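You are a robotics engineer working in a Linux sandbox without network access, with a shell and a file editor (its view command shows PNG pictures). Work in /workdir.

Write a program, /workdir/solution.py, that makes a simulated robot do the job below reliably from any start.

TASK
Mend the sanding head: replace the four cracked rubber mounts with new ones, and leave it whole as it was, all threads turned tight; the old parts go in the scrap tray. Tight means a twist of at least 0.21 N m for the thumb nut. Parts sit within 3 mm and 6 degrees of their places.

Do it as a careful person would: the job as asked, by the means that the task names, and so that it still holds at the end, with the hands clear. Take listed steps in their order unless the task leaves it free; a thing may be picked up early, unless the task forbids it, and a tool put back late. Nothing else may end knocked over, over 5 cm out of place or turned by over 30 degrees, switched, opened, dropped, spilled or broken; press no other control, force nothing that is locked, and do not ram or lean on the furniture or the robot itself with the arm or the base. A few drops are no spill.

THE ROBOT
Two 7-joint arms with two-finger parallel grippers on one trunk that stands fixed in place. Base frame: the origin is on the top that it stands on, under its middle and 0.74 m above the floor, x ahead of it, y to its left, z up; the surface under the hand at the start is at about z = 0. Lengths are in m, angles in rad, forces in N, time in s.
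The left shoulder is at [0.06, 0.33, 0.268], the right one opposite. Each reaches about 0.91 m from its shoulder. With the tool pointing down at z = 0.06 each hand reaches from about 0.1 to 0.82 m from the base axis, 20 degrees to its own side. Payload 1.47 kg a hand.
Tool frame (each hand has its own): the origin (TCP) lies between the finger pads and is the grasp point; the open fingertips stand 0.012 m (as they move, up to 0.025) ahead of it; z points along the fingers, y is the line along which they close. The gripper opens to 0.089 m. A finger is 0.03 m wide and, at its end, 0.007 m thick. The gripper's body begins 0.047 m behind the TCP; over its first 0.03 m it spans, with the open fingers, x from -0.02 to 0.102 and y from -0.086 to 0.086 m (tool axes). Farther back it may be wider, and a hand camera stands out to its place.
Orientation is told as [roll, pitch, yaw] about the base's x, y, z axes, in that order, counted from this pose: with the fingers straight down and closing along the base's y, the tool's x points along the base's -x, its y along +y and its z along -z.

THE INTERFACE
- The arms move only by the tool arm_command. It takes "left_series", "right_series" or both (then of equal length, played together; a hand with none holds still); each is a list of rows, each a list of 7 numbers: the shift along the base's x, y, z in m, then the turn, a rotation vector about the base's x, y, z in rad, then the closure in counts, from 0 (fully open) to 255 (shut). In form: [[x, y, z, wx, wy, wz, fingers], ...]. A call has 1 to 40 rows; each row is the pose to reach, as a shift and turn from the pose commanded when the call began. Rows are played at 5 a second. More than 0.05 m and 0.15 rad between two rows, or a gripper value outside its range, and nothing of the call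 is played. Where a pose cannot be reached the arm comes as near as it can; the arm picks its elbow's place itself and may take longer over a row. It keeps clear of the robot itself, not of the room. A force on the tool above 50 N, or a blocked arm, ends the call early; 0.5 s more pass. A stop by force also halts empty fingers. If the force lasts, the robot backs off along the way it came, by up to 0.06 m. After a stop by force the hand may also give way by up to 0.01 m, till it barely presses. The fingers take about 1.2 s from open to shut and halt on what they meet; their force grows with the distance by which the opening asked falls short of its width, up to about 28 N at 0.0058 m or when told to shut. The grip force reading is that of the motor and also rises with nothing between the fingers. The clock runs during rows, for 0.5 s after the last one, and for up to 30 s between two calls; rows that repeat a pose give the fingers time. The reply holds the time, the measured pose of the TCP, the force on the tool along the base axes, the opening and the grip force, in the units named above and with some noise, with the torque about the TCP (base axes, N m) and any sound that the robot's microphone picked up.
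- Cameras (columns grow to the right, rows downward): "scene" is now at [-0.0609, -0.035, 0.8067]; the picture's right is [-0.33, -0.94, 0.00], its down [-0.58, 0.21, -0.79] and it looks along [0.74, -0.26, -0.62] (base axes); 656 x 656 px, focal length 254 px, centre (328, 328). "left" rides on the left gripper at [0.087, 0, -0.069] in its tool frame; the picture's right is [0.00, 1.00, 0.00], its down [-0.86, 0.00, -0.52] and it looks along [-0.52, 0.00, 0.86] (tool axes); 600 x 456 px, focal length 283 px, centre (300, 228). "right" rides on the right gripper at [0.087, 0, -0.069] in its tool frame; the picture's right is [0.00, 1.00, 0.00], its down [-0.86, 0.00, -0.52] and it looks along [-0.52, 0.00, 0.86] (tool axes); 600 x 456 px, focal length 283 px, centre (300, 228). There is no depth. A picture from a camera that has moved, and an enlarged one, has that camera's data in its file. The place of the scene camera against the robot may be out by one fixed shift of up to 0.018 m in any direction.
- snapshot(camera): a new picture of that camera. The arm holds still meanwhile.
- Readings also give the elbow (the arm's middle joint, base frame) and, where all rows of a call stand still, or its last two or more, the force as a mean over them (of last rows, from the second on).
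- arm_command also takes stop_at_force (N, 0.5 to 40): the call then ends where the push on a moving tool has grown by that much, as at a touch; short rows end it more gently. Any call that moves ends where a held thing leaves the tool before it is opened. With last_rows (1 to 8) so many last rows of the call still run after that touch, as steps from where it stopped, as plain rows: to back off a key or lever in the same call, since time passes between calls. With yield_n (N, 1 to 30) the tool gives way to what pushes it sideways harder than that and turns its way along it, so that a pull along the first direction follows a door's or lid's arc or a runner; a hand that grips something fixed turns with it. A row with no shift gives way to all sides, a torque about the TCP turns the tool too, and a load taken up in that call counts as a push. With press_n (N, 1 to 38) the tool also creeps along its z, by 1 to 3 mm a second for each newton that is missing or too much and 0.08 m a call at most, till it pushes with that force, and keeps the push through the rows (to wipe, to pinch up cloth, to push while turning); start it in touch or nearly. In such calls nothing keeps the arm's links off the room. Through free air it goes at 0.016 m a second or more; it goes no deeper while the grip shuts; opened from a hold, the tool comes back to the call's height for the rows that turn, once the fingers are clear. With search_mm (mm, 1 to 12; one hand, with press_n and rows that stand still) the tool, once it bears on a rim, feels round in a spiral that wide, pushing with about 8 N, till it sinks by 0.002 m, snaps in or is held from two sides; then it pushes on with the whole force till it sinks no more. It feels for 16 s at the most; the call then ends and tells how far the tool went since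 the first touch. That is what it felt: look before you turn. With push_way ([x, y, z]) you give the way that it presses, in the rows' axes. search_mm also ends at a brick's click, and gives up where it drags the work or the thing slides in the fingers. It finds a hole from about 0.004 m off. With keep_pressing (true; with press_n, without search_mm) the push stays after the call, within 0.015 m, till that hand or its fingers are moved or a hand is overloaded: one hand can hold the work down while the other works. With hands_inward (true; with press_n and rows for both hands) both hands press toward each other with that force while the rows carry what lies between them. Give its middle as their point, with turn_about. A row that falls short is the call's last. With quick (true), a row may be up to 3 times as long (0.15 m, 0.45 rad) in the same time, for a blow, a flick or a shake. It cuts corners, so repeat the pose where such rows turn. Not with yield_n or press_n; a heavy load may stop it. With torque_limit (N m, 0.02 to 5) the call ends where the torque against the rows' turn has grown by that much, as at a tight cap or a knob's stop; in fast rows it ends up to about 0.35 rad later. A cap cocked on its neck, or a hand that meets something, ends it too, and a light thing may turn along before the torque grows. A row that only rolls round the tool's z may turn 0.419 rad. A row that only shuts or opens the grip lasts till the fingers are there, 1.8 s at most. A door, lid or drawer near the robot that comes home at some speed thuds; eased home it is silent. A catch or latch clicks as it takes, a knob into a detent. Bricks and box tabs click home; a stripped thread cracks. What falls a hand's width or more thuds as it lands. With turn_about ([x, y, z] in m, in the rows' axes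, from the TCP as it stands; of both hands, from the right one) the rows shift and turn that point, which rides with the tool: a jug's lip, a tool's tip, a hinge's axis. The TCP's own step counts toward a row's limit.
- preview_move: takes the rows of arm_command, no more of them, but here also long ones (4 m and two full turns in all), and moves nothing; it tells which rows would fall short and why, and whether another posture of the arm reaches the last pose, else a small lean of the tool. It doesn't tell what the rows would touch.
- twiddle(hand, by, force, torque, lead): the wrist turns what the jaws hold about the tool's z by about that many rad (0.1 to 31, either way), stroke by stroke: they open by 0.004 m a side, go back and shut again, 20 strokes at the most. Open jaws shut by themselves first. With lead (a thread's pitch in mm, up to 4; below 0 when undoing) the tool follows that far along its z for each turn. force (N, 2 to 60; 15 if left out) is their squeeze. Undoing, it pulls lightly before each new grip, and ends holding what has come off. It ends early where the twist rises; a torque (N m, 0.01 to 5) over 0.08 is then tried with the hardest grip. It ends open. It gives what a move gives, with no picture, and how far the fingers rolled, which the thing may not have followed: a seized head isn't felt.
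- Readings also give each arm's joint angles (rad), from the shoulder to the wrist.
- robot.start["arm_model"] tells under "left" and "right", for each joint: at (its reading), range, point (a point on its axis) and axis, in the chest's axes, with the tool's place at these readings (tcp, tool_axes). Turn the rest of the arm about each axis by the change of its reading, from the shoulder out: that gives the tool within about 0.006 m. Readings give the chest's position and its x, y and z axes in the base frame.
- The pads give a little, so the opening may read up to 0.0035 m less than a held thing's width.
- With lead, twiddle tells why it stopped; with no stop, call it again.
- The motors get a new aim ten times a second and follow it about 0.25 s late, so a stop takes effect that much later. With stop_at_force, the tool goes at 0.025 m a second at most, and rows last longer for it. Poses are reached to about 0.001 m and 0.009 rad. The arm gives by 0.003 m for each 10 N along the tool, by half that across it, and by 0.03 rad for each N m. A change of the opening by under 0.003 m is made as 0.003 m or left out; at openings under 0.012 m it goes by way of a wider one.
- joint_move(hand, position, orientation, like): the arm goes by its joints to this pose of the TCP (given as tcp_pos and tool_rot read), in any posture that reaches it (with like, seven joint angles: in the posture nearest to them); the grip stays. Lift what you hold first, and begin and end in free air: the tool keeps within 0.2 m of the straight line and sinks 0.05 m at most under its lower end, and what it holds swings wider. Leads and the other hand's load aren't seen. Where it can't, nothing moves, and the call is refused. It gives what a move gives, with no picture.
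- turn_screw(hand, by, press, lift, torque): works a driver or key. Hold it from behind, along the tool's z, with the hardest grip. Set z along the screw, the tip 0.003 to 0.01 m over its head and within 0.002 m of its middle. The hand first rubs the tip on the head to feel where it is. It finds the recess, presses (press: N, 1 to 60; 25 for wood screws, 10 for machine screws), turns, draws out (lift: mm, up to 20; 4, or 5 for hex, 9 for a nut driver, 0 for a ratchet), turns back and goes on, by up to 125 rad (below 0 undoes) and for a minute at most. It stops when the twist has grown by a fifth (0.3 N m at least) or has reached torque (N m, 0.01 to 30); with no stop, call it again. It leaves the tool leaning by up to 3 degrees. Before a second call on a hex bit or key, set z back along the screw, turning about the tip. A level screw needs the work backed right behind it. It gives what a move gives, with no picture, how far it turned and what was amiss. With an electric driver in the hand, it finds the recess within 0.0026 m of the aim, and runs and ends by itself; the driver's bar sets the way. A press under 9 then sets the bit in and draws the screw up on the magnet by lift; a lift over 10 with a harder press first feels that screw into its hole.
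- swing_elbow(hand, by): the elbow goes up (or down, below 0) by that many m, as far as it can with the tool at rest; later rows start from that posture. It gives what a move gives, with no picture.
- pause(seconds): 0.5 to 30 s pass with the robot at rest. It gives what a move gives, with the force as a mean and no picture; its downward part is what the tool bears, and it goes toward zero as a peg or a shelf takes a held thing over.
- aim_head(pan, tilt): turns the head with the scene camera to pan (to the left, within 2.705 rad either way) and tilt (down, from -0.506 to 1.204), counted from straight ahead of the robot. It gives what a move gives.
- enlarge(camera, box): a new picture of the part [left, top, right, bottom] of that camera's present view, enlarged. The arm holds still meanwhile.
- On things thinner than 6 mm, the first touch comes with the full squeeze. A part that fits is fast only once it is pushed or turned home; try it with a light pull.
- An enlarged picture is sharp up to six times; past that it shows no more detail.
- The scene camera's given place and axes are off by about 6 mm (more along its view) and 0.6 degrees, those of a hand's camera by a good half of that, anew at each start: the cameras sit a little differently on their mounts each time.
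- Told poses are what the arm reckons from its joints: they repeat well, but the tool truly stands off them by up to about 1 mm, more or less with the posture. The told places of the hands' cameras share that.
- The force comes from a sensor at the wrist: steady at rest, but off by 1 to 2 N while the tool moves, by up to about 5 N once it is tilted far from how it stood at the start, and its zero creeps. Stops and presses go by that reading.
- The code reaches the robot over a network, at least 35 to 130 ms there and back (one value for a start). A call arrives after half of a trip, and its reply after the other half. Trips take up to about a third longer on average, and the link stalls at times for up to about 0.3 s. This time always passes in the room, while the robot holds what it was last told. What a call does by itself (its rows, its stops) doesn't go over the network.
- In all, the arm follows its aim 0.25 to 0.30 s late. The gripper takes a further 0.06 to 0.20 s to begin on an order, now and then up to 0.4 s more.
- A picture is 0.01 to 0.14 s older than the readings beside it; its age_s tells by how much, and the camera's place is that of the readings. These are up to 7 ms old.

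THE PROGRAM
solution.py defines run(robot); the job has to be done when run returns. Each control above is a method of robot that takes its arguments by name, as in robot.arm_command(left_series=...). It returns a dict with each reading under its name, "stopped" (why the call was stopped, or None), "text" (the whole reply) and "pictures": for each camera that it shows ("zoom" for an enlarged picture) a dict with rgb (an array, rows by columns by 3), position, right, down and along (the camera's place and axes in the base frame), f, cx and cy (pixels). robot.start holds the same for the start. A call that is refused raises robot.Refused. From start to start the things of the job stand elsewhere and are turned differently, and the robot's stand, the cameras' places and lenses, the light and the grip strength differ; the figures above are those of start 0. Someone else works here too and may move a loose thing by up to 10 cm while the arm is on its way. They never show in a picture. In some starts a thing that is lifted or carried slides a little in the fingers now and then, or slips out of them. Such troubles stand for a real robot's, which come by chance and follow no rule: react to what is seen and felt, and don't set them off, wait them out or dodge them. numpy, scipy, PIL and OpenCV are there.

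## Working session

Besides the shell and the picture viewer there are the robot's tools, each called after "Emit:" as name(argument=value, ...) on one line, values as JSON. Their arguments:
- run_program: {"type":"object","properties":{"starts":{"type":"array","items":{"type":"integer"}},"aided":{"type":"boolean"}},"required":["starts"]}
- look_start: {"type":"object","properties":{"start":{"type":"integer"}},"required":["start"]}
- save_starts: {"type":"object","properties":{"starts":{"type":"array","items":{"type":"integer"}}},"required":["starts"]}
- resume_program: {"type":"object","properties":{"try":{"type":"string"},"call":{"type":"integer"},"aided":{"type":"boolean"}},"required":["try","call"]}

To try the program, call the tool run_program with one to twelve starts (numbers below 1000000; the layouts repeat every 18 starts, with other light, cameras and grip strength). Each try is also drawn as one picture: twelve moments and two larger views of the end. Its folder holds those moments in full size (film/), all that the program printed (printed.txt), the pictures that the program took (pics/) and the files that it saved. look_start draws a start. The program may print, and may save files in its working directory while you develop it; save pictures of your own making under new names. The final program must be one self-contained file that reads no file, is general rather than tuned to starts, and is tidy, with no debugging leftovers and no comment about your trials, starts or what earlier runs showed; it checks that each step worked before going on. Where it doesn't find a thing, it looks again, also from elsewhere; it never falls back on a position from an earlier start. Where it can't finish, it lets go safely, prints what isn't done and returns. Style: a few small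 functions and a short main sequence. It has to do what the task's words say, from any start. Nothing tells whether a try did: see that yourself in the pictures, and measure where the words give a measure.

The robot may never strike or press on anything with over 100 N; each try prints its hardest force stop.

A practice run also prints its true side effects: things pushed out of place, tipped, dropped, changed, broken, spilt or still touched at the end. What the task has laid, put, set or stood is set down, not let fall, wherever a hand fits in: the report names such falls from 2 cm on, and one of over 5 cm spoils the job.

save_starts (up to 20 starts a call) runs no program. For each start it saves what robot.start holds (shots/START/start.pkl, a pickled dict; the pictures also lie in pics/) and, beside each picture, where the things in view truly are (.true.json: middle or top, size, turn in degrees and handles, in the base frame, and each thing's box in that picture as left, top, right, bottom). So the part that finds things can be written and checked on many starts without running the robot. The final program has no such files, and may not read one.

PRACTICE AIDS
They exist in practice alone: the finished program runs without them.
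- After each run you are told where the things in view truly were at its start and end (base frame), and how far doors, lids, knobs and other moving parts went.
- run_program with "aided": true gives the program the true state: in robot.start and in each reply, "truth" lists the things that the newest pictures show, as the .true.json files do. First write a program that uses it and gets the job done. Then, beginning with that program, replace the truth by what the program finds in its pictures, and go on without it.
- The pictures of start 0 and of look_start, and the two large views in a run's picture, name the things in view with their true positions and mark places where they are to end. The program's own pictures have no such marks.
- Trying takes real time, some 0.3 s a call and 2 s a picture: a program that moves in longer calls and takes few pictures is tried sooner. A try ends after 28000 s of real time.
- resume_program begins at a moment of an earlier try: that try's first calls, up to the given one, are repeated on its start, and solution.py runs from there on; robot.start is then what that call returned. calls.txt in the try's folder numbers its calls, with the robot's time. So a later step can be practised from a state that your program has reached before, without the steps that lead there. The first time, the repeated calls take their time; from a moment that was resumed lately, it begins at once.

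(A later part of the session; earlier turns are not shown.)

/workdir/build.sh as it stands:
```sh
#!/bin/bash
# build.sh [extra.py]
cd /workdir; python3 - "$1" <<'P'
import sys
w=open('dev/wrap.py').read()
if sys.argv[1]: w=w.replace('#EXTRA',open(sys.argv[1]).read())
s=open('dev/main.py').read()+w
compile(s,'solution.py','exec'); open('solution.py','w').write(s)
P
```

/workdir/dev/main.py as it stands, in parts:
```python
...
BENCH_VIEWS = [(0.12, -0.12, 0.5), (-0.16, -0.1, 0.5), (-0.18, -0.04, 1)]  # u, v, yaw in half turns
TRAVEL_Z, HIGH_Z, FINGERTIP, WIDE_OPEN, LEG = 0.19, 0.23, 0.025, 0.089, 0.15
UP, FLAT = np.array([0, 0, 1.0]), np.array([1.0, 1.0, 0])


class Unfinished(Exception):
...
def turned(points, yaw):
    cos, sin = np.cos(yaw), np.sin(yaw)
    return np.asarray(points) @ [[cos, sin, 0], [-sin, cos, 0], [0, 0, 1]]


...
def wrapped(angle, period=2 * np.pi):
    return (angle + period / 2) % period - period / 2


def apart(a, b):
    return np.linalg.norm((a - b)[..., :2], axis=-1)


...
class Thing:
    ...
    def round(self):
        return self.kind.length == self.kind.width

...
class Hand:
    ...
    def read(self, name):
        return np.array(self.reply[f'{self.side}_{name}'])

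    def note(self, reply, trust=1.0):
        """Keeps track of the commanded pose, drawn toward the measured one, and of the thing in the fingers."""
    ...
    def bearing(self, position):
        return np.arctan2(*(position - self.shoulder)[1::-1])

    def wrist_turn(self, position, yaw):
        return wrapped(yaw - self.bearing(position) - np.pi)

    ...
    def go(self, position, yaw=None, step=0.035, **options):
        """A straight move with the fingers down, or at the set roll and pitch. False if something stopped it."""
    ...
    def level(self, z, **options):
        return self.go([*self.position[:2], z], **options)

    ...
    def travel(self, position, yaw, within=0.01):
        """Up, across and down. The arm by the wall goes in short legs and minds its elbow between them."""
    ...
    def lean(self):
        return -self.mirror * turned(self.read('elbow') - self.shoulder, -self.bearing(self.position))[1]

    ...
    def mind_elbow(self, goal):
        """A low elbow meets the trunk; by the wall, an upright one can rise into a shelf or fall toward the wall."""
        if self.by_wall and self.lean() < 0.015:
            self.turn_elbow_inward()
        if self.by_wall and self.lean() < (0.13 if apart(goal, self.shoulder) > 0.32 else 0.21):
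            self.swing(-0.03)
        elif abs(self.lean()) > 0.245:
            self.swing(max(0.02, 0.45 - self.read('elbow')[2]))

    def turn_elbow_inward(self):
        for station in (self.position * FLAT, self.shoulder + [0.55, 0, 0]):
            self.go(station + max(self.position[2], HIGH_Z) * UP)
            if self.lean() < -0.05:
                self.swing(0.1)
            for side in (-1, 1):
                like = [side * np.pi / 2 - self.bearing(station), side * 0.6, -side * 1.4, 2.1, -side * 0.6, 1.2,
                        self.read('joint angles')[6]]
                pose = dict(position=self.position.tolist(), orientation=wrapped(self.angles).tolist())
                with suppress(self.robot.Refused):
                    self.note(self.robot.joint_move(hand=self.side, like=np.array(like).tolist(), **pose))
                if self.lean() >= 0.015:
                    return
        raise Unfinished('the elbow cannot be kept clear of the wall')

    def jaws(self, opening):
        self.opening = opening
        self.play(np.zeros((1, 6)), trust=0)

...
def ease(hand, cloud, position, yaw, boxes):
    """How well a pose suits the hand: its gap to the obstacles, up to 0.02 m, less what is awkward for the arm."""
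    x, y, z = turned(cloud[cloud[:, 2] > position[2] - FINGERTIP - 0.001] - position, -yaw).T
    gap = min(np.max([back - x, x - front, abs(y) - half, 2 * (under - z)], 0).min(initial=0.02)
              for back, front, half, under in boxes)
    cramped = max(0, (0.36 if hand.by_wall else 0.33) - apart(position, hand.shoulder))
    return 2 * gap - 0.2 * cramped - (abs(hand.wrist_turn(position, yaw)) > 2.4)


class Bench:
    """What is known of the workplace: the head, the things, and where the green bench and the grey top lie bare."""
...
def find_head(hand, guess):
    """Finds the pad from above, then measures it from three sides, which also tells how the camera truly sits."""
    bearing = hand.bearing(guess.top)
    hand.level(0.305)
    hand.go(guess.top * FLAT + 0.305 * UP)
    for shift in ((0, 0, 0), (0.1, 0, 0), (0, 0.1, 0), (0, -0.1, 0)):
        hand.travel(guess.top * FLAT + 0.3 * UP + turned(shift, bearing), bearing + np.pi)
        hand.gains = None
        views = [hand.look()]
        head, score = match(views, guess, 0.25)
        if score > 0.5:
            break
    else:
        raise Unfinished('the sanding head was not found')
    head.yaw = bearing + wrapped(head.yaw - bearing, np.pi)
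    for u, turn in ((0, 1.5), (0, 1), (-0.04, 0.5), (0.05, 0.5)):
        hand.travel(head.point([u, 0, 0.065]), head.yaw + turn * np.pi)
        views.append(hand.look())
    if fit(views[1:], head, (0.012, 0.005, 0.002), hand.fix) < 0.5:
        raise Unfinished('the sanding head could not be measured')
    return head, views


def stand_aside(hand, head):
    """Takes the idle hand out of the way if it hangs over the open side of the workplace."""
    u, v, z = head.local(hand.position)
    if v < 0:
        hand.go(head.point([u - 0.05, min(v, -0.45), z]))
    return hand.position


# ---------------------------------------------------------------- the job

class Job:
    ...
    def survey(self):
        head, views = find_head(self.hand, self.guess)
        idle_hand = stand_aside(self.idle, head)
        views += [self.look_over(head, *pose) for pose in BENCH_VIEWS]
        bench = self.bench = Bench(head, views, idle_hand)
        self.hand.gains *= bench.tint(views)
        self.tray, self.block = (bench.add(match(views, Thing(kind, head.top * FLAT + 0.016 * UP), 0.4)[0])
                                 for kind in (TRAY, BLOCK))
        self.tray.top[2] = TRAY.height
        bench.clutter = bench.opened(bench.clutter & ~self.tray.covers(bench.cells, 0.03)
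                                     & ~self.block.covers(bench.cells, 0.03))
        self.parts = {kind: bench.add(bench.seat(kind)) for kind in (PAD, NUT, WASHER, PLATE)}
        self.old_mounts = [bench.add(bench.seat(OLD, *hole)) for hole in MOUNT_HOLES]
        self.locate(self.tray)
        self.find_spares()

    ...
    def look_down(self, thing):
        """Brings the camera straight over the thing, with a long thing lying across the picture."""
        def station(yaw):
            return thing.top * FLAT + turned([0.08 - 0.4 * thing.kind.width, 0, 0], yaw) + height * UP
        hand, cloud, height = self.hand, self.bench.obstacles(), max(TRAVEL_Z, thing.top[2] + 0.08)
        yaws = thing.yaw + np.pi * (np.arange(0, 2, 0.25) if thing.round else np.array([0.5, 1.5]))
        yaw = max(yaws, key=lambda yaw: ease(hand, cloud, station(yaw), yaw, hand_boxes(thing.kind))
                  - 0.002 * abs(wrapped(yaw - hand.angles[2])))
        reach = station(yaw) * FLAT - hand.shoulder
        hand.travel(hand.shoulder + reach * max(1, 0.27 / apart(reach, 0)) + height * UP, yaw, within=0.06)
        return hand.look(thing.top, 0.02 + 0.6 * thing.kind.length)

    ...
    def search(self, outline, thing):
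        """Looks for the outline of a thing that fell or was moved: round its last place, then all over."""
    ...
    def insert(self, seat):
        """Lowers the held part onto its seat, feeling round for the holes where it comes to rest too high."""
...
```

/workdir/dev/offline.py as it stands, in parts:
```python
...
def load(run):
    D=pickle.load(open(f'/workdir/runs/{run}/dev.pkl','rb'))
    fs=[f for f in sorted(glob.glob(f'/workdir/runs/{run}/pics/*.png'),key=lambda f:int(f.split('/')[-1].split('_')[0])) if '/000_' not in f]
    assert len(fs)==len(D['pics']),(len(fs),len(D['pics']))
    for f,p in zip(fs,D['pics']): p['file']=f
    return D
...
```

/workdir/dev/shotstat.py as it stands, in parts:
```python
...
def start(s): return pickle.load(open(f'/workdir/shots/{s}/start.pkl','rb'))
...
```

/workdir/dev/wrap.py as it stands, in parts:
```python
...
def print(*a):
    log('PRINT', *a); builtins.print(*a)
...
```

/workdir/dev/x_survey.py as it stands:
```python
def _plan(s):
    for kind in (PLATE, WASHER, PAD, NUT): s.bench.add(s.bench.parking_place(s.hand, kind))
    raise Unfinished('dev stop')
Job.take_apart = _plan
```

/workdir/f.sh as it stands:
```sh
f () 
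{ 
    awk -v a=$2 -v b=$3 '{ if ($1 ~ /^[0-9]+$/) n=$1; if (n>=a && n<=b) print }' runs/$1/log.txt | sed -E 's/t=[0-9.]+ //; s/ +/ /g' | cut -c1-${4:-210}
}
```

```bash
cd /workdir; for r in runs/048*/ runs/036*/; do s=${r##*start}; s=${s%/}; echo "$((s%18)) $(grep '^park' $r/log.txt | head -4 | sed -E 's/park //; s/ +/ /g' | tr '\n' '|')"; done | sort -n | cut -c1-200; python3 - <<'P'
import pickle,numpy as np
np.set_printoptions(precision=2,suppress=True,linewidth=200)
R=[];L=[]
for s in range(100,200):
    d=pickle.load(open(f'shots/{s}/start.pkl','rb'))
    if s%18 in (0,4,5,8,11,13,16,17): L.append(d['right_tcp_pos']+d['right_elbow']+d['right_joint angles'][:3]+d['left_tcp_pos'])
    else: R.append(d['right_tcp_pos'])
R=np.array(R); print(R.min(0),R.max(0)); print(R[np.argsort(-R[:,1])][:6])
L=np.array(L); print(L.min(0),L.max(0))
P
```

```text
2 plate [ 0.125 -0.145] 180 r 0.62|pad [-0.295 -0.115] 90 r 0.35|washer [-0.01 -0.145] 180 r 0.52|nut [0.17 0.14] 90 r 0.55|
2 plate [ 0.125 -0.145] 180 r 0.62|pad [-0.295 -0.115] 90 r 0.35|washer [-0.01 -0.145] 180 r 0.52|nut [0.17 0.14] 90 r 0.55|
3 plate [ 0.095 -0.145] 180 r 0.60|pad [-0.31 -0.1 ] 90 r 0.33|washer [-0.055 -0.115] 90 r 0.47|nut [-0.055 -0.175] 90 r 0.51|
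3 plate [ 0.155 -0.16 ] 180 r 0.65|pad [-0.31 -0.1 ] 90 r 0.33|washer [-0.01 -0.115] 90 r 0.50|nut [-0.085 -0.16 ] 153 r 0.48|
4 plate [0.125 0.125] 180 r 0.63|pad [ 0.005 -0.145] 180 r 0.39|washer [-0.13 0.11] 270 r 0.44|nut [-0.175 0.08 ] 207 r 0.39|
4 plate [0.125 0.125] 180 r 0.63|pad [ 0.005 -0.145] 180 r 0.40|washer [-0.13 0.11] 270 r 0.44|nut [-0.175 0.08 ] 207 r 0.39|
5 plate [ 0.065 -0.16 ] 180 r 0.45|pad [-0.385 0.035] 270 r 0.29|washer [-0.07 -0.175] 180 r 0.31|nut [-0.28 0.035] 207 r 0.31|
6 plate [0.17 0.095] 90 r 0.56|pad [-0.295 -0.115] 90 r 0.35|washer [-0.04 -0.16] 153 r 0.51|nut [-0.415 -0.13 ] 90 r 0.36|
7 
7 plate [ 0.155 -0.13 ] 180 r 0.64|pad [-0.295 -0.115] 90 r 0.35|washer [-0.01 -0.115] 90 r 0.50|nut [-0.07 -0.145] 180 r 0.48|
8 plate [ 0.185 -0.1 ] 270 r 0.63|pad [-0.31 0.065] 270 r 0.34|washer [-0.1 -0.19] 180 r 0.33|nut [-0.415 0.125] 270 r 0.38|
9 plate [ 0.155 -0.145] 180 r 0.65|pad [-0.295 -0.115] 90 r 0.35|washer [-0.01 -0.115] 90 r 0.50|nut [-0.025 -0.175] 90 r 0.53|
9 plate [ 0.155 -0.145] 180 r 0.65|pad [-0.295 -0.115] 90 r 0.35|washer [-0.01 -0.115] 90 r 0.50|nut [-0.025 -0.175] 90 r 0.53|
10 plate [ 0.035 -0.175] 180 r 0.57|pad [-0.295 -0.115] 90 r 0.35|washer [0.17 0.08] 90 r 0.56|nut [-0.415 -0.13 ] 90 r 0.36|
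10 plate [ 0.065 -0.175] 180 r 0.59|pad [-0.295 -0.115] 90 r 0.35|washer [0.17 0.08] 90 r 0.56|nut [-0.415 -0.13 ] 90 r 0.36|
11 plate [-0.01 -0.145] 180 r 0.38|pad [-0.31 0.08] 270 r 0.34|washer [0.17 0.08] 90 r 0.64|nut [-0.415 0.14 ] 270 r 0.40|
11 plate [-0.01 -0.145] 180 r 0.38|pad [-0.385 0.05 ] 270 r 0.31|washer [ 0.125 -0.19 ] 180 r 0.50|nut [-0.295 0.035] 180 r 0.30|
12 plate [0.155 0.11 ] 180 r 0.54|pad [-0.025 -0.145] 180 r 0.51|washer [-0.295 -0.13 ] 90 r 0.36|nut [-0.37 -0.13] 90 r 0.36|
12 plate [0.155 0.11 ] 180 r 0.54|pad [-0.025 -0.145] 180 r 0.51|washer [-0.295 -0.13 ] 90 r 0.36|nut [-0.37 -0.13] 90 r 0.36|
13 plate [ 0.005 -0.145] 180 r 0.35|pad [-0.31 0.08] 270 r 0.34|washer [ 0.155 -0.175] 90 r 0.49|nut [-0.415 0.14 ] 270 r 0.41|
13 plate [ 0.035 -0.16 ] 180 r 0.37|pad [-0.31 0.08] 270 r 0.34|washer [ 0.185 -0.175] 90 r 0.52|nut [-0.415 0.14 ] 270 r 0.41|
14 plate [ 0.095 -0.16 ] 180 r 0.61|pad [-0.295 -0.115] 90 r 0.35|washer [-0.055 -0.115] 90 r 0.47|nut [-0.055 -0.175] 90 r 0.51|
15 plate [-0.28 -0.13] 90 r 0.37|pad [-0.415 -0.13 ] 90 r 0.36|washer [-0.01 -0.115] 90 r 0.50|nut [ 0.05 -0.145] 180 r 0.56|
16 plate [-0.04 -0.145] 180 r 0.35|pad [-0.385 0.035] 270 r 0.29|washer [ 0.095 -0.19 ] 180 r 0.47|nut [0.17 0.08] 90 r 0.64|
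[0.31 0.   0.32] [0.46 0.08 0.42]
[[0.38 0.08 0.38]
 [0.39 0.07 0.39]
 [0.39 0.07 0.36]
 [0.39 0.07 0.32]
 [0.39 0.07 0.32]
 [0.31 0.06 0.42]]
[ 0.28 -0.54  0.32 -0.04 -0.3   0.51 -1.22 -0.81  0.2   0.39 -0.09  0.3 ] [ 0.44 -0.37  0.42  0.08 -0.17  0.56 -0.78 -0.2   0.58  0.54 -0.    0.35]
```

```bash
mkdir -p /workdir/dev; cd /workdir; cat > dev/armgeo.py <<'P'
import pickle,numpy as np
from scipy.spatial.transform import Rotation as Ro
from scipy.optimize import least_squares
np.set_printoptions(precision=2,suppress=True,linewidth=200)
M=pickle.load(open('/workdir/shots/115/start.pkl','rb'))['arm_model']['left']
at,ax,pt=map(np.array,(M['at'],M['axis'],M['point'])); pt=pt+[0,0,.268]; tcp=np.array(M['tcp'])+[0,0,.268]; ta=np.array(M['tool_axes'])
def fk(q):
    R=np.eye(3); t=np.zeros(3); P=[];A=[]
    for i in range(7):
        p=R@pt[i]+t; a=R@ax[i]; a/=np.linalg.norm(a); P.append(p);A.append(a)
        r=Ro.from_rotvec(a*(q[i]-at[i])).as_matrix(); R=r@R; t=r@(t-p)+p
    return np.array(P),np.array(A),R@tcp+t,(R@ta.T)
V=np.array([-.7071,.7071,0]);U=np.array([.7071,.7071,0])
def spheres(q):
    P,A,t,_=fk(q); L=lambda a,b,r:[(a+(b-a)*s,r) for s in np.linspace(0,1,8)]
    left=A[3]*SIGN; fa=A[4]; knee=P[4]-fa*((P[4]-P[3])@fa); d=(P[4]-knee)/np.linalg.norm(P[4]-knee)
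    up=L(P[1]+0*left,P[2],.055)+L(P[3]-.08*left,P[3]+.07*left,.05)
    fo=L(P[3]+.07*left,knee+.07*left+.04*d,.045)+L(knee+.07*left+.04*d,knee+.1*d,.045)+L(knee+.1*d,P[4],.045)+L(P[4],P[6],.05)
    return up,fo
def gap(q):
    out=[]
    for S in spheres(q):
        c=np.array([s[0] for s in S]); r=np.array([s[1] for s in S]); v=c@V
        dz=np.maximum(.635-c[:,2],0); dv=np.maximum(.243-v,0); du=np.maximum(c@U-.705,0)
        out+= [(.444-v-r).min(),(np.sqrt(dz**2+dv**2+du**2)-r).min()]
    return np.array(out)
P,A,_,_=fk([0,0,0,2,0,1,0]); SIGN=np.sign(A[3][1])
def path(a,b):
    a,b=np.array(a,float),np.array(b,float); qs=[a+(b-a)*s for s in np.linspace(0,1,25)]
    g=np.array([gap(q) for q in qs]); T=np.array([fk(q)[2] for q in qs])
    return g[0]*1e3,g.min(0)*1e3,T[:,2].min().round(2),T[:,2].max().round(2)
def ik(pos,yaw,like):
    Rt=Ro.from_euler('z',yaw).as_matrix()@np.diag([-1,1,-1.])
    def f(q):
        _,_,t,R=fk(q); return np.r_[t-pos,.3*Ro.from_matrix(R@Rt.T).as_rotvec(),1e-3*(q-like)]
    return least_squares(f,like).x
if __name__=='__main__':
    for n,q in dict(wall=[1.21,-1.05,-.77,2.17,-.67,1.82,0],shelf=[1.11,-.45,-1.12,2,-.42,1.37,0],shelf2=[-.46,-.05,.23,1.8,.43,1.22,0],free=[-.19,-.11,-.05,2.15,0,1.09,0],s115=[1.5,-1.22,-.56,2.1,-.62,2.11,-2.2],s189=[1.22,-.92,-.72,1.97,-.58,1.9,-2.62],s2005=[1.246,-.967,-.71,1.97,-.611,1.932,-2.59],s127=[-1.9,-.69,.41,2.18,.26,1.61,1.58],s104=[-1.64,-.67,.27,2.29,.17,1.5,1.7]).items(): print(n,gap(q)*1e3,fk(q)[2])
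    print(path([2.43,-.35,-2.27,1.52,-.27,1.39,0],[-.84,.43,1.07,1.52,-.38,1.42,0]))
    print(path([.09,.27,-.1,1.7,.03,1.18,0],[-2.13,-.69,1.79,1.66,.68,1.36,0]))
    print(path([-.19,-.11,-.05,2.15,0,1.09,0],[-1.67,-.46,1.27,2.13,.47,1.2,0]))
P
python3 dev/armgeo.py
```

```text
wall [-33.52  90.15   7.29  39.88] [0.37 0.39 0.34]
shelf [72.92 13.98 77.92  4.11] [0.48 0.43 0.29]
shelf2 [166.67  22.72 171.67  -3.04] [0.58 0.36 0.37]
free [152.35  20.4  157.35  -2.93] [0.49 0.43 0.23]
s115 [ -9.75 134.58  59.3   24.21] [0.31 0.35 0.39]
s189 [-13.37  66.07  29.75  -1.66] [0.37 0.38 0.4 ]
s2005 [-17.99  74.89  27.92  -1.28] [0.36 0.39 0.4 ]
s127 [198.08 124.45  68.24 -27.39] [0.15 0.61 0.37]
s104 [198.08  97.43  73.31   2.26] [0.15 0.61 0.34]
(array([198.08,  54.36, 216.81,  62.1 ]), array([166.91,  25.01, 180.57,   2.02]), np.float64(0.28), np.float64(0.45))
(array([198.08,  85.41, 253.67,  92.09]), array([178.22,  21.64, 183.22,   4.92]), np.float64(0.23), np.float64(0.45))
(array([152.35,  20.4 , 157.35,  -2.93]), array([150.74,  15.05, 155.74,  -8.79]), np.float64(0.23), np.float64(0.29))
```

```bash
cd /workdir; cat > /tmp/t.py <<'P'
import sys; sys.path.insert(0,'dev')
from armgeo import *
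S=dict(s115=[1.5,-1.22,-.56,2.1,-.62,2.11,-2.2],s189=[1.22,-.92,-.72,1.97,-.58,1.9,-2.62],fw=[-.2,.3,0,1.7,0,1.2,0])
for b,r,z in ((-.3,.52,.23),(-.5,.5,.23),(-.5,.45,.23),(-.6,.45,.23)):
    pos=np.array([.06+r*np.cos(b),.33+r*np.sin(b),z]); print('---',b,r,pos)
    Q=[ik(pos,b+np.pi,np.array(l,float)-[b,0,0,0,0,0,0]) for l in ([1.9,-.9,-1.5,1.9,-.9,1.5,0],[1.2,.6,-1.5,1.9,.6,1.3,0],[-1.6,-.6,1.4,2.1,.6,1.2,0])]
    for q in Q: print(q,fk(q)[0][3])
    for n in ('s115','s189'): print(n,path(S[n],Q[0]))
    print('fw',path(S['fw'],Q[1]))
    print(path(Q[0],Q[1])); print(path(Q[1],Q[2]))
P
python3 /tmp/t.py
```

```text
--- -0.3 0.52 [0.56 0.18 0.23]
[ 2.27 -0.79 -1.58  1.78 -0.8   1.42  0.54] [0.23 0.46 0.47]
[ 1.44  0.53 -1.37  1.81  0.55  1.27 -0.38] [0.13 0.18 0.52]
[-1.69 -0.59  1.72  1.8   0.6   1.3  -0.42] [0.13 0.17 0.51]
s115 (array([ -9.75, 134.58,  59.3 ,  24.21]), array([-9.75, 67.93, 59.3 , 24.21]), np.float64(0.23), np.float64(0.39))
s189 (array([-13.37,  66.07,  29.75,  -1.66]), array([-13.37,  52.2 ,  29.75,  -1.66]), np.float64(0.23), np.float64(0.4))
fw (array([198.08,  73.86, 225.38,  70.82]), array([198.08,  73.86, 225.38,  70.82]), np.float64(0.17), np.float64(0.23))
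(array([180.35,  88.69, 238.02, 164.87]), array([160.56,  28.63, 203.37,  48.68]), np.float64(0.23), np.float64(0.32))
(array([198.08, 139.81, 325.77, 144.81]), array([180.84,  21.3 , 185.84,  12.13]), np.float64(0.2), np.float64(0.41))
--- -0.5 0.5 [0.5  0.09 0.23]
[ 2.38 -0.77 -1.52  1.86 -0.78  1.4   0.55] [0.24 0.43 0.48]
[ 1.76  0.48 -1.46  1.89  0.51  1.24 -0.37] [0.09 0.18 0.53]
[-1.38 -0.52  1.65  1.89  0.55  1.26 -0.4 ] [0.08 0.17 0.52]
s115 (array([ -9.75, 134.58,  59.3 ,  24.21]), array([-9.75, 67.33, 59.3 , 24.21]), np.float64(0.23), np.float64(0.39))
s189 (array([-13.37,  66.07,  29.75,  -1.66]), array([-13.37,  50.2 ,  29.75,  -1.66]), np.float64(0.23), np.float64(0.4))
fw (array([198.08,  73.86, 225.38,  70.82]), array([198.08,  73.86, 225.38,  70.82]), np.float64(0.17), np.float64(0.23))
(array([198.08,  93.25, 270.66, 185.71]), array([179.6 ,  31.86, 232.69,  67.08]), np.float64(0.23), np.float64(0.28))
(array([198.08, 111.89, 301.84, 120.18]), array([174.09,  24.99, 195.76,  24.31]), np.float64(0.19), np.float64(0.37))
--- -0.5 0.45 [0.45 0.11 0.23]
[ 2.17 -0.79 -1.33  2.05 -0.78  1.39  0.6 ] [0.21 0.47 0.48]
[ 2.07  0.54 -1.78  2.08  0.56  1.24 -0.44] [0.04 0.18 0.52]
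[-1.03 -0.46  1.36  2.08  0.49  1.21 -0.38] [0.04 0.2  0.54]
s115 (array([ -9.75, 134.58,  59.3 ,  24.21]), array([-9.75, 58.13, 59.3 , 24.21]), np.float64(0.23), np.float64(0.39))
s189 (array([-13.37,  66.07,  29.75,  -1.66]), array([-13.37,  49.18,  29.75,  -1.66]), np.float64(0.23), np.float64(0.4))
fw (array([198.08,  73.86, 225.38,  70.82]), array([198.08,  73.86, 225.38,  70.82]), np.float64(0.14), np.float64(0.23))
(array([159.06,  62.35, 228.08, 159.24]), array([159.06,  32.84, 227.5 ,  66.24]), np.float64(0.21), np.float64(0.23))
(array([198.08,  83.52, 266.5 ,  88.52]), array([166.84,  22.58, 191.5 ,  24.88]), np.float64(0.14), np.float64(0.3))
--- -0.6 0.45 [0.43 0.08 0.23]
[ 2.27 -0.79 -1.33  2.05 -0.78  1.39  0.6 ] [0.23 0.45 0.48]
[ 2.17  0.54 -1.78  2.08  0.56  1.24 -0.44] [0.02 0.18 0.52]
[-0.93 -0.46  1.36  2.08  0.49  1.21 -0.38] [0.03 0.2  0.54]
s115 (array([ -9.75, 134.58,  59.3 ,  24.21]), array([-9.75, 61.56, 59.3 , 24.21]), np.float64(0.23), np.float64(0.39))
s189 (array([-13.37,  66.07,  29.75,  -1.66]), array([-13.37,  49.81,  29.75,  -1.66]), np.float64(0.23), np.float64(0.4))
fw (array([198.08,  73.86, 225.38,  70.82]), array([198.08,  73.86, 225.38,  70.82]), np.float64(0.14), np.float64(0.23))
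(array([179.72,  70.51, 253.53, 175.31]), array([179.72,  34.47, 246.69,  69.94]), np.float64(0.21), np.float64(0.23))
(array([198.08,  77.62, 259.3 ,  82.62]), array([161.7 ,  23.53, 194.73,  26.99]), np.float64(0.14), np.float64(0.3))
```

```bash
cd /workdir; cp dev/main.py dev/main_v9.py; python3 - <<'P'
s=open('dev/main.py').read()
def rep(a,b):
    global s
    assert s.count(a)==1,(a,s.count(a)); s=s.replace(a,b)
rep('''UP, FLAT = np.array([0, 0, 1.0]), np.array([1.0, 1.0, 0])
''','''# Joint angles that take the left elbow from the outside round the front, over the shoulder and to the inside
ELBOW_ROUND = [(1.9, -0.8, -1.5, 1.9, -0.8, 1.4, 0), (1.3, 0.5, -1.5, 1.9, 0.5, 1.2, 0),
               (-1.6, -0.6, 1.4, 2.1, 0.6, 1.2, 0)]
UP, FLAT = np.array([0, 0, 1.0]), np.array([1.0, 1.0, 0])
''')
rep('''        if self.by_wall and self.lean() < 0.015:
            self.turn_elbow_inward()
        if self.by_wall and self.lean() < (0.13''','''        self.turn_elbow_inward()
        if self.by_wall and self.lean() < (0.13''')
a=s.index('    def turn_elbow_inward(self):'); b=s.index('    def jaws(self')
s=s[:a]+'''    def turn_elbow_inward(self):
        """An elbow that has to pass over the shoulder does so with the arm turned well away from the wall."""
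        if not self.by_wall or self.lean() >= 0.015 or apart(self.position, self.shoulder) > EASY_REACH:
            return
        swivel, lift = self.read('joint angles')[:2]
        postures = np.array(ELBOW_ROUND[1 if lift > 0.05 else 0 if swivel > 0.5 else 2:])
        self.level(max(self.position[2], HIGH_Z))
        station = self.position if len(postures) == 1 else self.shoulder + turned([0.5, 0, HIGH_Z], -0.5)
        postures[:, 0] -= self.bearing(station)
        for posture in postures:
            self.note(self.robot.joint_move(hand=self.side, position=station.tolist(), like=posture.tolist(),
                                            orientation=[0, 0, float(wrapped(self.bearing(station) + np.pi))]))
            if self.reply['stopped']:
                break
        if self.lean() < 0.015:
            raise Unfinished('the elbow cannot be kept clear of the wall')

'''+s[b:]
rep("TRAVEL_Z, HIGH_Z, FINGERTIP, WIDE_OPEN, LEG = 0.19, 0.23, 0.025, 0.089, 0.15","TRAVEL_Z, HIGH_Z, FINGERTIP, WIDE_OPEN, LEG, EASY_REACH = 0.19, 0.23, 0.025, 0.089, 0.15, 0.6")
rep('''    cramped = max(0, (0.36 if hand.by_wall else 0.33) - apart(position, hand.shoulder))
    return 2 * gap - 0.2 * cramped - (abs(hand.wrist_turn(position, yaw)) > 2.4)
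''','''    reach = apart(position, hand.shoulder)
    strain = max(0, (0.36 if hand.by_wall else 0.33) - reach, reach - EASY_REACH)
    return 2 * gap - 0.2 * strain - (abs(hand.wrist_turn(position, yaw)) > 2.4)
''')
rep('''    bearing = hand.bearing(guess.top)
    hand.level(0.305)
''','''    bearing = hand.bearing(guess.top)
    hand.turn_elbow_inward()
    hand.level(0.305)
''')
a=s.index('def stand_aside('); b=s.index('# ---------------------------------------------------------------- the job')
s=s[:a]+'''def stand_aside(hand):
    """Takes the idle hand back to its own side, unless it is the one by the wall."""
    if not hand.by_wall and hand.position[1] > -0.17:
        hand.go(hand.shoulder + [0.46, 0.16, hand.position[2]])


'''+s[b:]
rep('''        head, views = find_head(self.hand, self.guess)
        idle_hand = stand_aside(self.idle, head)
''','''        stand_aside(self.idle)
        head, views = find_head(self.hand, self.guess)
''')
rep("Bench(head, views, idle_hand)\n","Bench(head, views, self.idle.position)\n")
rep('''        reach = station(yaw) * FLAT - hand.shoulder
        hand.travel(hand.shoulder + reach * max(1, 0.27 / apart(reach, 0)) + height * UP, yaw, within=0.06)
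''','''        reach = apart(station(yaw), hand.shoulder)
        hand.travel(hand.shoulder + turned([np.clip(reach, 0.27, 0.66), 0, height], hand.bearing(station(yaw))), yaw,
                    within=0.06)
''')
open('dev/main.py','w').write(s)
P
./build.sh dev/x_survey.py; awk 'length>120' dev/main.py
```

```text
(no output)
```

Emit:
run_program(starts=[2005,115,189], aided=true)

```text
start 2005: the program ran to its end; ended at 91 s after 69 calls; force stops 0; side effects: none; picture: runs/050_start2005/film.png
truly, at the start (base frame, m): new rubber mount middle [0.492, 0.23, 0.028], turned 48.0 degrees; new rubber mount middle [0.458, 0.26, 0.028], turned 48.0 degrees; new rubber mount middle [0.425, 0.29, 0.028], turned 48.0 degrees; new rubber mount middle [0.391, 0.32, 0.028], turned 48.0 degrees; pad plate middle [0.484, 0.435, 0.109], turned 45.0 degrees; sanding pad middle [0.484, 0.435, 0.124], turned 45.0 degrees; cracked rubber mount middle [0.453, 0.378, 0.092], turned 45.0 degrees; cracked rubber mount middle [0.428, 0.404, 0.092], turned 45.0 degrees; scrap tray top [0.554, 0.579, 0.004], turned -98.0 degrees; spares block middle [0.428, 0.261, 0.008], turned 48.0 degrees; leaflet middle [0.273, 0.698, 0.133], turned 40.0 degrees
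truly, at the end (base frame, m): new rubber mount middle [0.492, 0.23, 0.028], turned 48.0 degrees; new rubber mount middle [0.458, 0.26, 0.028], turned 48.0 degrees; new rubber mount middle [0.425, 0.29, 0.028], turned 48.0 degrees; new rubber mount middle [0.391, 0.32, 0.028], turned 48.0 degrees; pad plate middle [0.484, 0.435, 0.109], turned 45.0 degrees; sanding pad middle [0.484, 0.435, 0.124], turned 45.0 degrees; scrap tray top [0.554, 0.579, 0.004], turned -98.0 degrees; spares block middle [0.428, 0.261, 0.008], turned 48.0 degrees; scrap tray middle [0.554, 0.579, 0.015], turned -98.0 degrees
Stopped: dev stop. Not done:  plan, scrap old mounts, fit new mounts, put together, check and withdraw

start 115: the program ran to its end; ended at 82 s after 61 calls; force stops 0; side effects: none; picture: runs/050_start115/film.png
truly, at the start (base frame, m): new rubber mount middle [0.492, 0.23, 0.028], turned 48.0 degrees; new rubber mount middle [0.458, 0.26, 0.028], turned 48.0 degrees; new rubber mount middle [0.425, 0.29, 0.028], turned 48.0 degrees; new rubber mount middle [0.391, 0.32, 0.028], turned 48.0 degrees; pad plate middle [0.484, 0.435, 0.109], turned 45.0 degrees; sanding pad middle [0.484, 0.435, 0.124], turned 45.0 degrees; cracked rubber mount middle [0.453, 0.378, 0.092], turned 45.0 degrees; cracked rubber mount middle [0.428, 0.404, 0.092], turned 45.0 degrees; scrap tray top [0.554, 0.579, 0.004], turned -98.0 degrees; spares block middle [0.428, 0.261, 0.008], turned 48.0 degrees
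truly, at the end (base frame, m): new rubber mount middle [0.492, 0.23, 0.028], turned 48.0 degrees; new rubber mount middle [0.458, 0.26, 0.028], turned 48.0 degrees; new rubber mount middle [0.425, 0.29, 0.028], turned 48.0 degrees; new rubber mount middle [0.391, 0.32, 0.028], turned 48.0 degrees; pad plate middle [0.484, 0.435, 0.109], turned 45.0 degrees; sanding pad middle [0.484, 0.435, 0.124], turned 45.0 degrees; scrap tray top [0.554, 0.579, 0.004], turned -98.0 degrees; spares block middle [0.428, 0.261, 0.008], turned 48.0 degrees; scrap tray middle [0.554, 0.579, 0.015], turned -98.0 degrees
Stopped: dev stop. Not done:  plan, scrap old mounts, fit new mounts, put together, check and withdraw

start 189: the program ran to its end; ended at 79 s after 61 calls; force stops 0; side effects: none; picture: runs/050_start189/film.png
truly, at the start (base frame, m): new rubber mount middle [0.494, 0.241, 0.028], turned 46.0 degrees; new rubber mount middle [0.462, 0.273, 0.028], turned 46.0 degrees; new rubber mount middle [0.429, 0.304, 0.028], turned 46.0 degrees; new rubber mount middle [0.397, 0.335, 0.028], turned 46.0 degrees; pad plate middle [0.484, 0.435, 0.109], turned 45.0 degrees; sanding pad middle [0.484, 0.435, 0.124], turned 45.0 degrees; cracked rubber mount middle [0.453, 0.378, 0.092], turned 45.0 degrees; scrap tray top [0.589, 0.58, 0.004], turned 54.0 degrees; leaflet middle [0.333, 0.609, 0.133], turned 42.0 degrees; spares block middle [0.431, 0.274, 0.008], turned 46.0 degrees
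truly, at the end (base frame, m): new rubber mount middle [0.494, 0.241, 0.028], turned 46.0 degrees; new rubber mount middle [0.462, 0.273, 0.028], turned 46.0 degrees; new rubber mount middle [0.429, 0.304, 0.028], turned 46.0 degrees; new rubber mount middle [0.397, 0.335, 0.028], turned 46.0 degrees; pad plate middle [0.484, 0.435, 0.109], turned 45.0 degrees; sanding pad middle [0.484, 0.435, 0.124], turned 45.0 degrees; scrap tray top [0.589, 0.58, 0.004], turned 54.0 degrees; spares block middle [0.431, 0.274, 0.008], turned 46.0 degrees; leaflet middle [0.333, 0.609, 0.133], turned 42.0 degrees
Stopped: dev stop. Not done:  plan, scrap old mounts, fit new mounts, put together, check and withdraw
```

```bash
cd /workdir; source f.sh; for s in 2005 115 189; do echo == $s; f 050_start$s 0 11 200 | grep -v "^ T"; grep -c leant runs/050_start$s/log.txt; grep "^park" runs/050_start$s/log.txt | tr '\n' '|'; echo; done
```

```text
== 2005
 1 arm_com p=[ 0.5198 -0.1701 0.412 ] r=[0.002 0.002 0. ] F=[ 0.1 0.1 -0.1] w=0.0889 q=[ 0.55 0.08 -0.23 1.42 0.02 1.65 -2.82] 
 2 arm_com p=[0.3647 0.3904 0.4009] r=[0. 0. 0.002] F=[0. 0. 0.1] w=0.0889 q=[ 1.25 -0.97 -0.71 1.97 -0.61 1.93 -2.59] 
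 3 joint_m p=[0.4982 0.0903 0.2299] r=[-0.002 -0.002 2.639] F=[0.1 0.2 0.3] w=0.0889 q=[ 2.38 -0.65 -1.58 1.87 -0.67 1.32 0.48] 
 4 joint_m p=[0.4982 0.0903 0.2294] r=[-0.002 0. 2.637] F=[ 0. -0.1 0.4] w=0.0889 q=[ 1.72 0.37 -1.37 1.9 0.39 1.19 -0.29] 
 5 joint_m p=[0.4984 0.0902 0.2299] r=[ 0. -0.002 2.645] F=[0.4 0.2 0. ] w=0.0889 q=[-1.39 -0.46 1.7 1.89 0.48 1.23 -0.35] 
 6 arm_com p=[0.4991 0.0899 0.3051] r=[0.001 0. 2.645] F=[0. 0.1 0.3] w=0.0889 q=[-1.37 -0.41 1.63 1.72 0.41 1.41 -0.3 ] 
 7 arm_com p=[0.487 0.4282 0.3045] r=[0.001 0. 2.645] F=[ 0.5 0. -0.2] w=0.0889 q=[-1.21 -0.23 0.89 1.97 0.19 1.33 -0.88] 
 8 swing_e p=[0.4867 0.4274 0.3051] r=[ 0. -0.002 2.645] F=[ 0.1 0.3 -0.3] w=0.0889 q=[-1.67 -0.51 1.18 1.95 0.47 1.43 -1.12] {'by': -0.03} 
 9 arm_com p=[0.4874 0.4274 0.2997] r=[-0.002 0. -2.922] F=[-0.3 0.2 0.1] w=0.0889 q=[-1.79 -0.68 1.2 1.94 0.63 1.5 -0.52] 
 10 pause p=[0.4876 0.4272 0.2997] r=[ 0. 0. -2.925] F=[0. 0.1 0.1] w=0.0889 q=[-1.79 -0.68 1.2 1.94 0.63 1.5 -0.52] 
 11 snapshot
0
park plate [ 0.095 -0.145] 180 r 0.60|park washer [-0.055 -0.115] 90 r 0.47|park pad [-0.055  0.155] 180 r 0.33|park nut [-0.055 -0.175] 90 r 0.51|
== 115
 1 arm_com p=[ 0.5202 -0.1698 0.4141] r=[0.002 0. 0. ] F=[ 0.3 -0.1 -0.4] w=0.0888 q=[ 0.46 0.08 -0.14 1.41 0.01 1.65 -2.82] 
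 2 arm_com p=[0.3078 0.3458 0.3933] r=[0. 0. 0.002] F=[ 0.1 0. -0.1] w=0.0888 q=[ 1.5 -1.22 -0.56 2.1 -0.62 2.11 -2.2 ] 
 3 joint_m p=[0.4988 0.0901 0.2306] r=[ 0.002 -0.003 2.639] F=[-0.3 0.2 0.1] w=0.0888 q=[ 2.38 -0.65 -1.58 1.87 -0.67 1.33 0.48] 
 4 joint_m p=[0.4993 0.0905 0.2298] r=[-0.002 -0.002 2.644] F=[-0.2 0.1 0.2] w=0.0888 q=[ 1.71 0.37 -1.36 1.9 0.39 1.19 -0.28] 
 5 joint_m p=[0.4987 0.0908 0.2299] r=[ 0.002 -0.005 2.641] F=[-0.2 -0.1 0.2] w=0.0888 q=[-1.4 -0.46 1.7 1.89 0.48 1.23 -0.35] 
 6 arm_com p=[0.4984 0.0904 0.3055] r=[-0.002 0.005 2.64 ] F=[-0.3 0.3 0.4] w=0.0888 q=[-1.36 -0.4 1.62 1.72 0.41 1.41 -0.3 ] 
 7 arm_com p=[0.4828 0.4254 0.305 ] r=[0. 0.007 2.64 ] F=[-0.1 0.3 0.4] w=0.0888 q=[-1.19 -0.26 0.86 1.99 0.21 1.32 -0.9 ] 
 8 swing_e p=[0.4829 0.4253 0.3049] r=[0. 0.005 2.641] F=[-0.3 -0.1 0. ] w=0.0888 q=[-1.65 -0.53 1.15 1.97 0.49 1.43 -1.13] {'by': -0.03} 
 9 arm_com p=[0.4825 0.4254 0.2999] r=[ 0. 0. -2.916] F=[-0.6 0. 0.3] w=0.0888 q=[-1.78 -0.69 1.18 1.96 0.63 1.51 -0.52] 
 10 pause p=[0.4828 0.4254 0.3001] r=[ 0. 0. -2.918] F=[-0.5 -0.1 0.2] w=0.0888 q=[-1.78 -0.69 1.18 1.96 0.63 1.5 -0.52] 
 11 snapshot
0
park plate [ 0.095 -0.145] 180 r 0.60|park washer [-0.055 -0.115] 90 r 0.47|park pad [-0.295 -0.115] 90 r 0.35|park nut [-0.055 -0.175] 90 r 0.51|
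== 189
 1 arm_com p=[ 0.5198 -0.1704 0.3208] r=[0.002 0.002 0. ] F=[ 0. 0. -0.1] w=0.0887 q=[ 0.49 0.02 -0.16 1.74 0. 1.37 -2.81] 
 2 arm_com p=[0.3707 0.385 0.3997] r=[-0.003 0.002 0.002] F=[0. 0. 0.1] w=0.0887 q=[ 1.22 -0.92 -0.72 1.97 -0.58 1.9 -2.62] 
 3 joint_m p=[0.499 0.0901 0.2302] r=[0. 0.004 2.644] F=[ 0. 0.3 -0.2] w=0.0887 q=[ 2.37 -0.64 -1.58 1.88 -0.67 1.32 0.48] 
 4 joint_m p=[0.4991 0.0905 0.2295] r=[-0.002 -0.002 2.639] F=[-0.1 0.1 0. ] w=0.0887 q=[ 1.71 0.37 -1.36 1.9 0.39 1.19 -0.29] 
 5 joint_m p=[0.4989 0.0902 0.2297] r=[-0.002 -0.003 2.639] F=[ 0.1 0.1 -0.3] w=0.0887 q=[-1.4 -0.46 1.7 1.89 0.48 1.23 -0.36] 
 6 arm_com p=[0.4989 0.0908 0.3062] r=[-0.002 0.003 2.641] F=[ 0. -0.2 0.2] w=0.0887 q=[-1.36 -0.41 1.62 1.72 0.41 1.41 -0.31] 
 7 arm_com p=[0.4848 0.4326 0.3049] r=[0.003 0.003 2.641] F=[-0.1 0. -0.2] w=0.0887 q=[-1.23 -0.24 0.89 1.97 0.2 1.33 -0.9 ] 
 8 swing_e p=[0.485 0.4325 0.3048] r=[0. 0.002 2.641] F=[-0.1 0. -0.1] w=0.0887 q=[-1.67 -0.5 1.17 1.95 0.47 1.42 -1.13] {'by': -0.03} 
 9 arm_com p=[0.4841 0.4328 0.3 ] r=[ 0.002 0.002 -2.903] F=[-0.3 -0.1 0. ] w=0.0887 q=[-1.8 -0.68 1.19 1.95 0.62 1.5 -0.52] 
 10 pause p=[0.4843 0.4327 0.3001] r=[ 0.002 0.002 -2.904] F=[-0.1 0.1 0. ] w=0.0887 q=[-1.8 -0.67 1.19 1.95 0.62 1.5 -0.52] 
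 11 snapshot
0
park plate [ 0.095 -0.145] 180 r 0.60|park washer [-0.055 -0.16 ] 153 r 0.50|park pad [-0.295 -0.115] 90 r 0.35|park nut [-0.415 -0.13 ] 90 r 0.36|
```

```bash
cd /workdir; cat > /tmp/t.py <<'P'
import sys,glob,re; sys.path.insert(0,'dev')
from armgeo import *
print(gap([-1.21,-.23,.89,1.97,.19,1.33,0])*1e3, gap([-1.67,-.51,1.18,1.95,.47,1.43,0])*1e3)
# postures after the opening moves in normal left starts
for r in sorted(glob.glob('runs/048*/log.txt')+glob.glob('runs/036*/log.txt')):
    s=int(r.split('start')[1].split('/')[0])
    if s%18 in (0,4,5,8,11,13,16,17): continue
    Q=[(int(l.split()[0]),np.array(re.search(r'q=\[([^\]]*)\]',l).group(1).split(),float)) for l in open(r) if ' q=[' in l]
    g=[(round(gap(q)[3]*1e3),n) for n,q in Q[:12]]
    print(s,g[:3],Q[1][1])
P
python3 /tmp/t.py
```

```text
[192.66  24.52 197.66  21.52] [198.08  88.48 275.5   93.48]
56 [(27, 1), (10, 2), (85, 3)] [-1.04 -0.21  0.72  1.98  0.14  1.32  2.78]
57 [(52, 1), (16, 2), (96, 3)] [-1.16 -0.21  0.84  1.96  0.16  1.33  2.76]
61 [(32, 1), (115, 2), (171, 3)] [-2.04 -0.52  1.44  1.78  0.52  1.45  2.46]
63 [(33, 1), (186, 2), (90, 3)] [-1.87 -0.84  1.15  1.94  0.74  1.62  2.29]
64 [(35, 1), (167, 2), (75, 3)] [-2.04 -0.73  1.3   1.82  0.69  1.56  2.31]
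66 [(32, 1), (188, 2), (101, 3)] [-2.11 -0.8   1.3   1.79  0.76  1.61  2.26]
68 [(30, 1), (129, 2), (52, 3)] [-1.76 -0.65  1.14  1.97  0.59  1.5   2.38]
69 [(34, 1), (13, 2), (91, 3)] [-1.08 -0.2   0.78  1.96  0.14  1.32  2.8 ]
2000 [(30, 1), (102, 2), (39, 3)] [-1.71 -0.54  1.18  1.94  0.5   1.44  2.49]
2001 [(115, 1), (72, 2), (124, 3)] [-1.6  -0.43  1.14  1.96  0.4   1.4   2.57]
2004 [(49, 1), (15, 2), (92, 3)] [-1.13 -0.22  0.8   1.97  0.16  1.33  2.76]
2005 [(40, 1), (60, 2), (60, 3)] [ 1.48 -0.9  -1.16  1.91 -0.8   1.66 -2.71]
2007 [(34, 1), (170, 2), (77, 3)] [-1.9  -0.77  1.2   1.91  0.7   1.58  2.32]
2008 [(34, 1), (242, 2), (201, 3)] [-2.19 -1.11  1.11  1.83  0.99  1.84  2.07]
2010 [(59, 1), (20, 2), (95, 3)] [-1.21 -0.24  0.86  1.97  0.19  1.33  2.74]
```

```bash
cd /workdir; python3 - <<'P'
s=open('dev/main.py').read()
a='''    hand.level(0.305)
    hand.go(guess.top'''
assert s.count(a)==1
s=s.replace(a,'''    hand.level(0.305)
    hand.mind_elbow(guess.top)
    hand.go(guess.top''')
open('dev/main.py','w').write(s)
P
./build.sh; python3 -c "print([(s,s%18) for s in range(2000,2040)])"
```

```text
[(2000, 2), (2001, 3), (2002, 4), (2003, 5), (2004, 6), (2005, 7), (2006, 8), (2007, 9), (2008, 10), (2009, 11), (2010, 12), (2011, 13), (2012, 14), (2013, 15), (2014, 16), (2015, 17), (2016, 0), (2017, 1), (2018, 2), (2019, 3), (2020, 4), (2021, 5), (2022, 6), (2023, 7), (2024, 8), (2025, 9), (2026, 10), (2027, 11), (2028, 12), (2029, 13), (2030, 14), (2031, 15), (2032, 16), (2033, 17), (2034, 0), (2035, 1), (2036, 2), (2037, 3), (2038, 4), (2039, 5)]
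```

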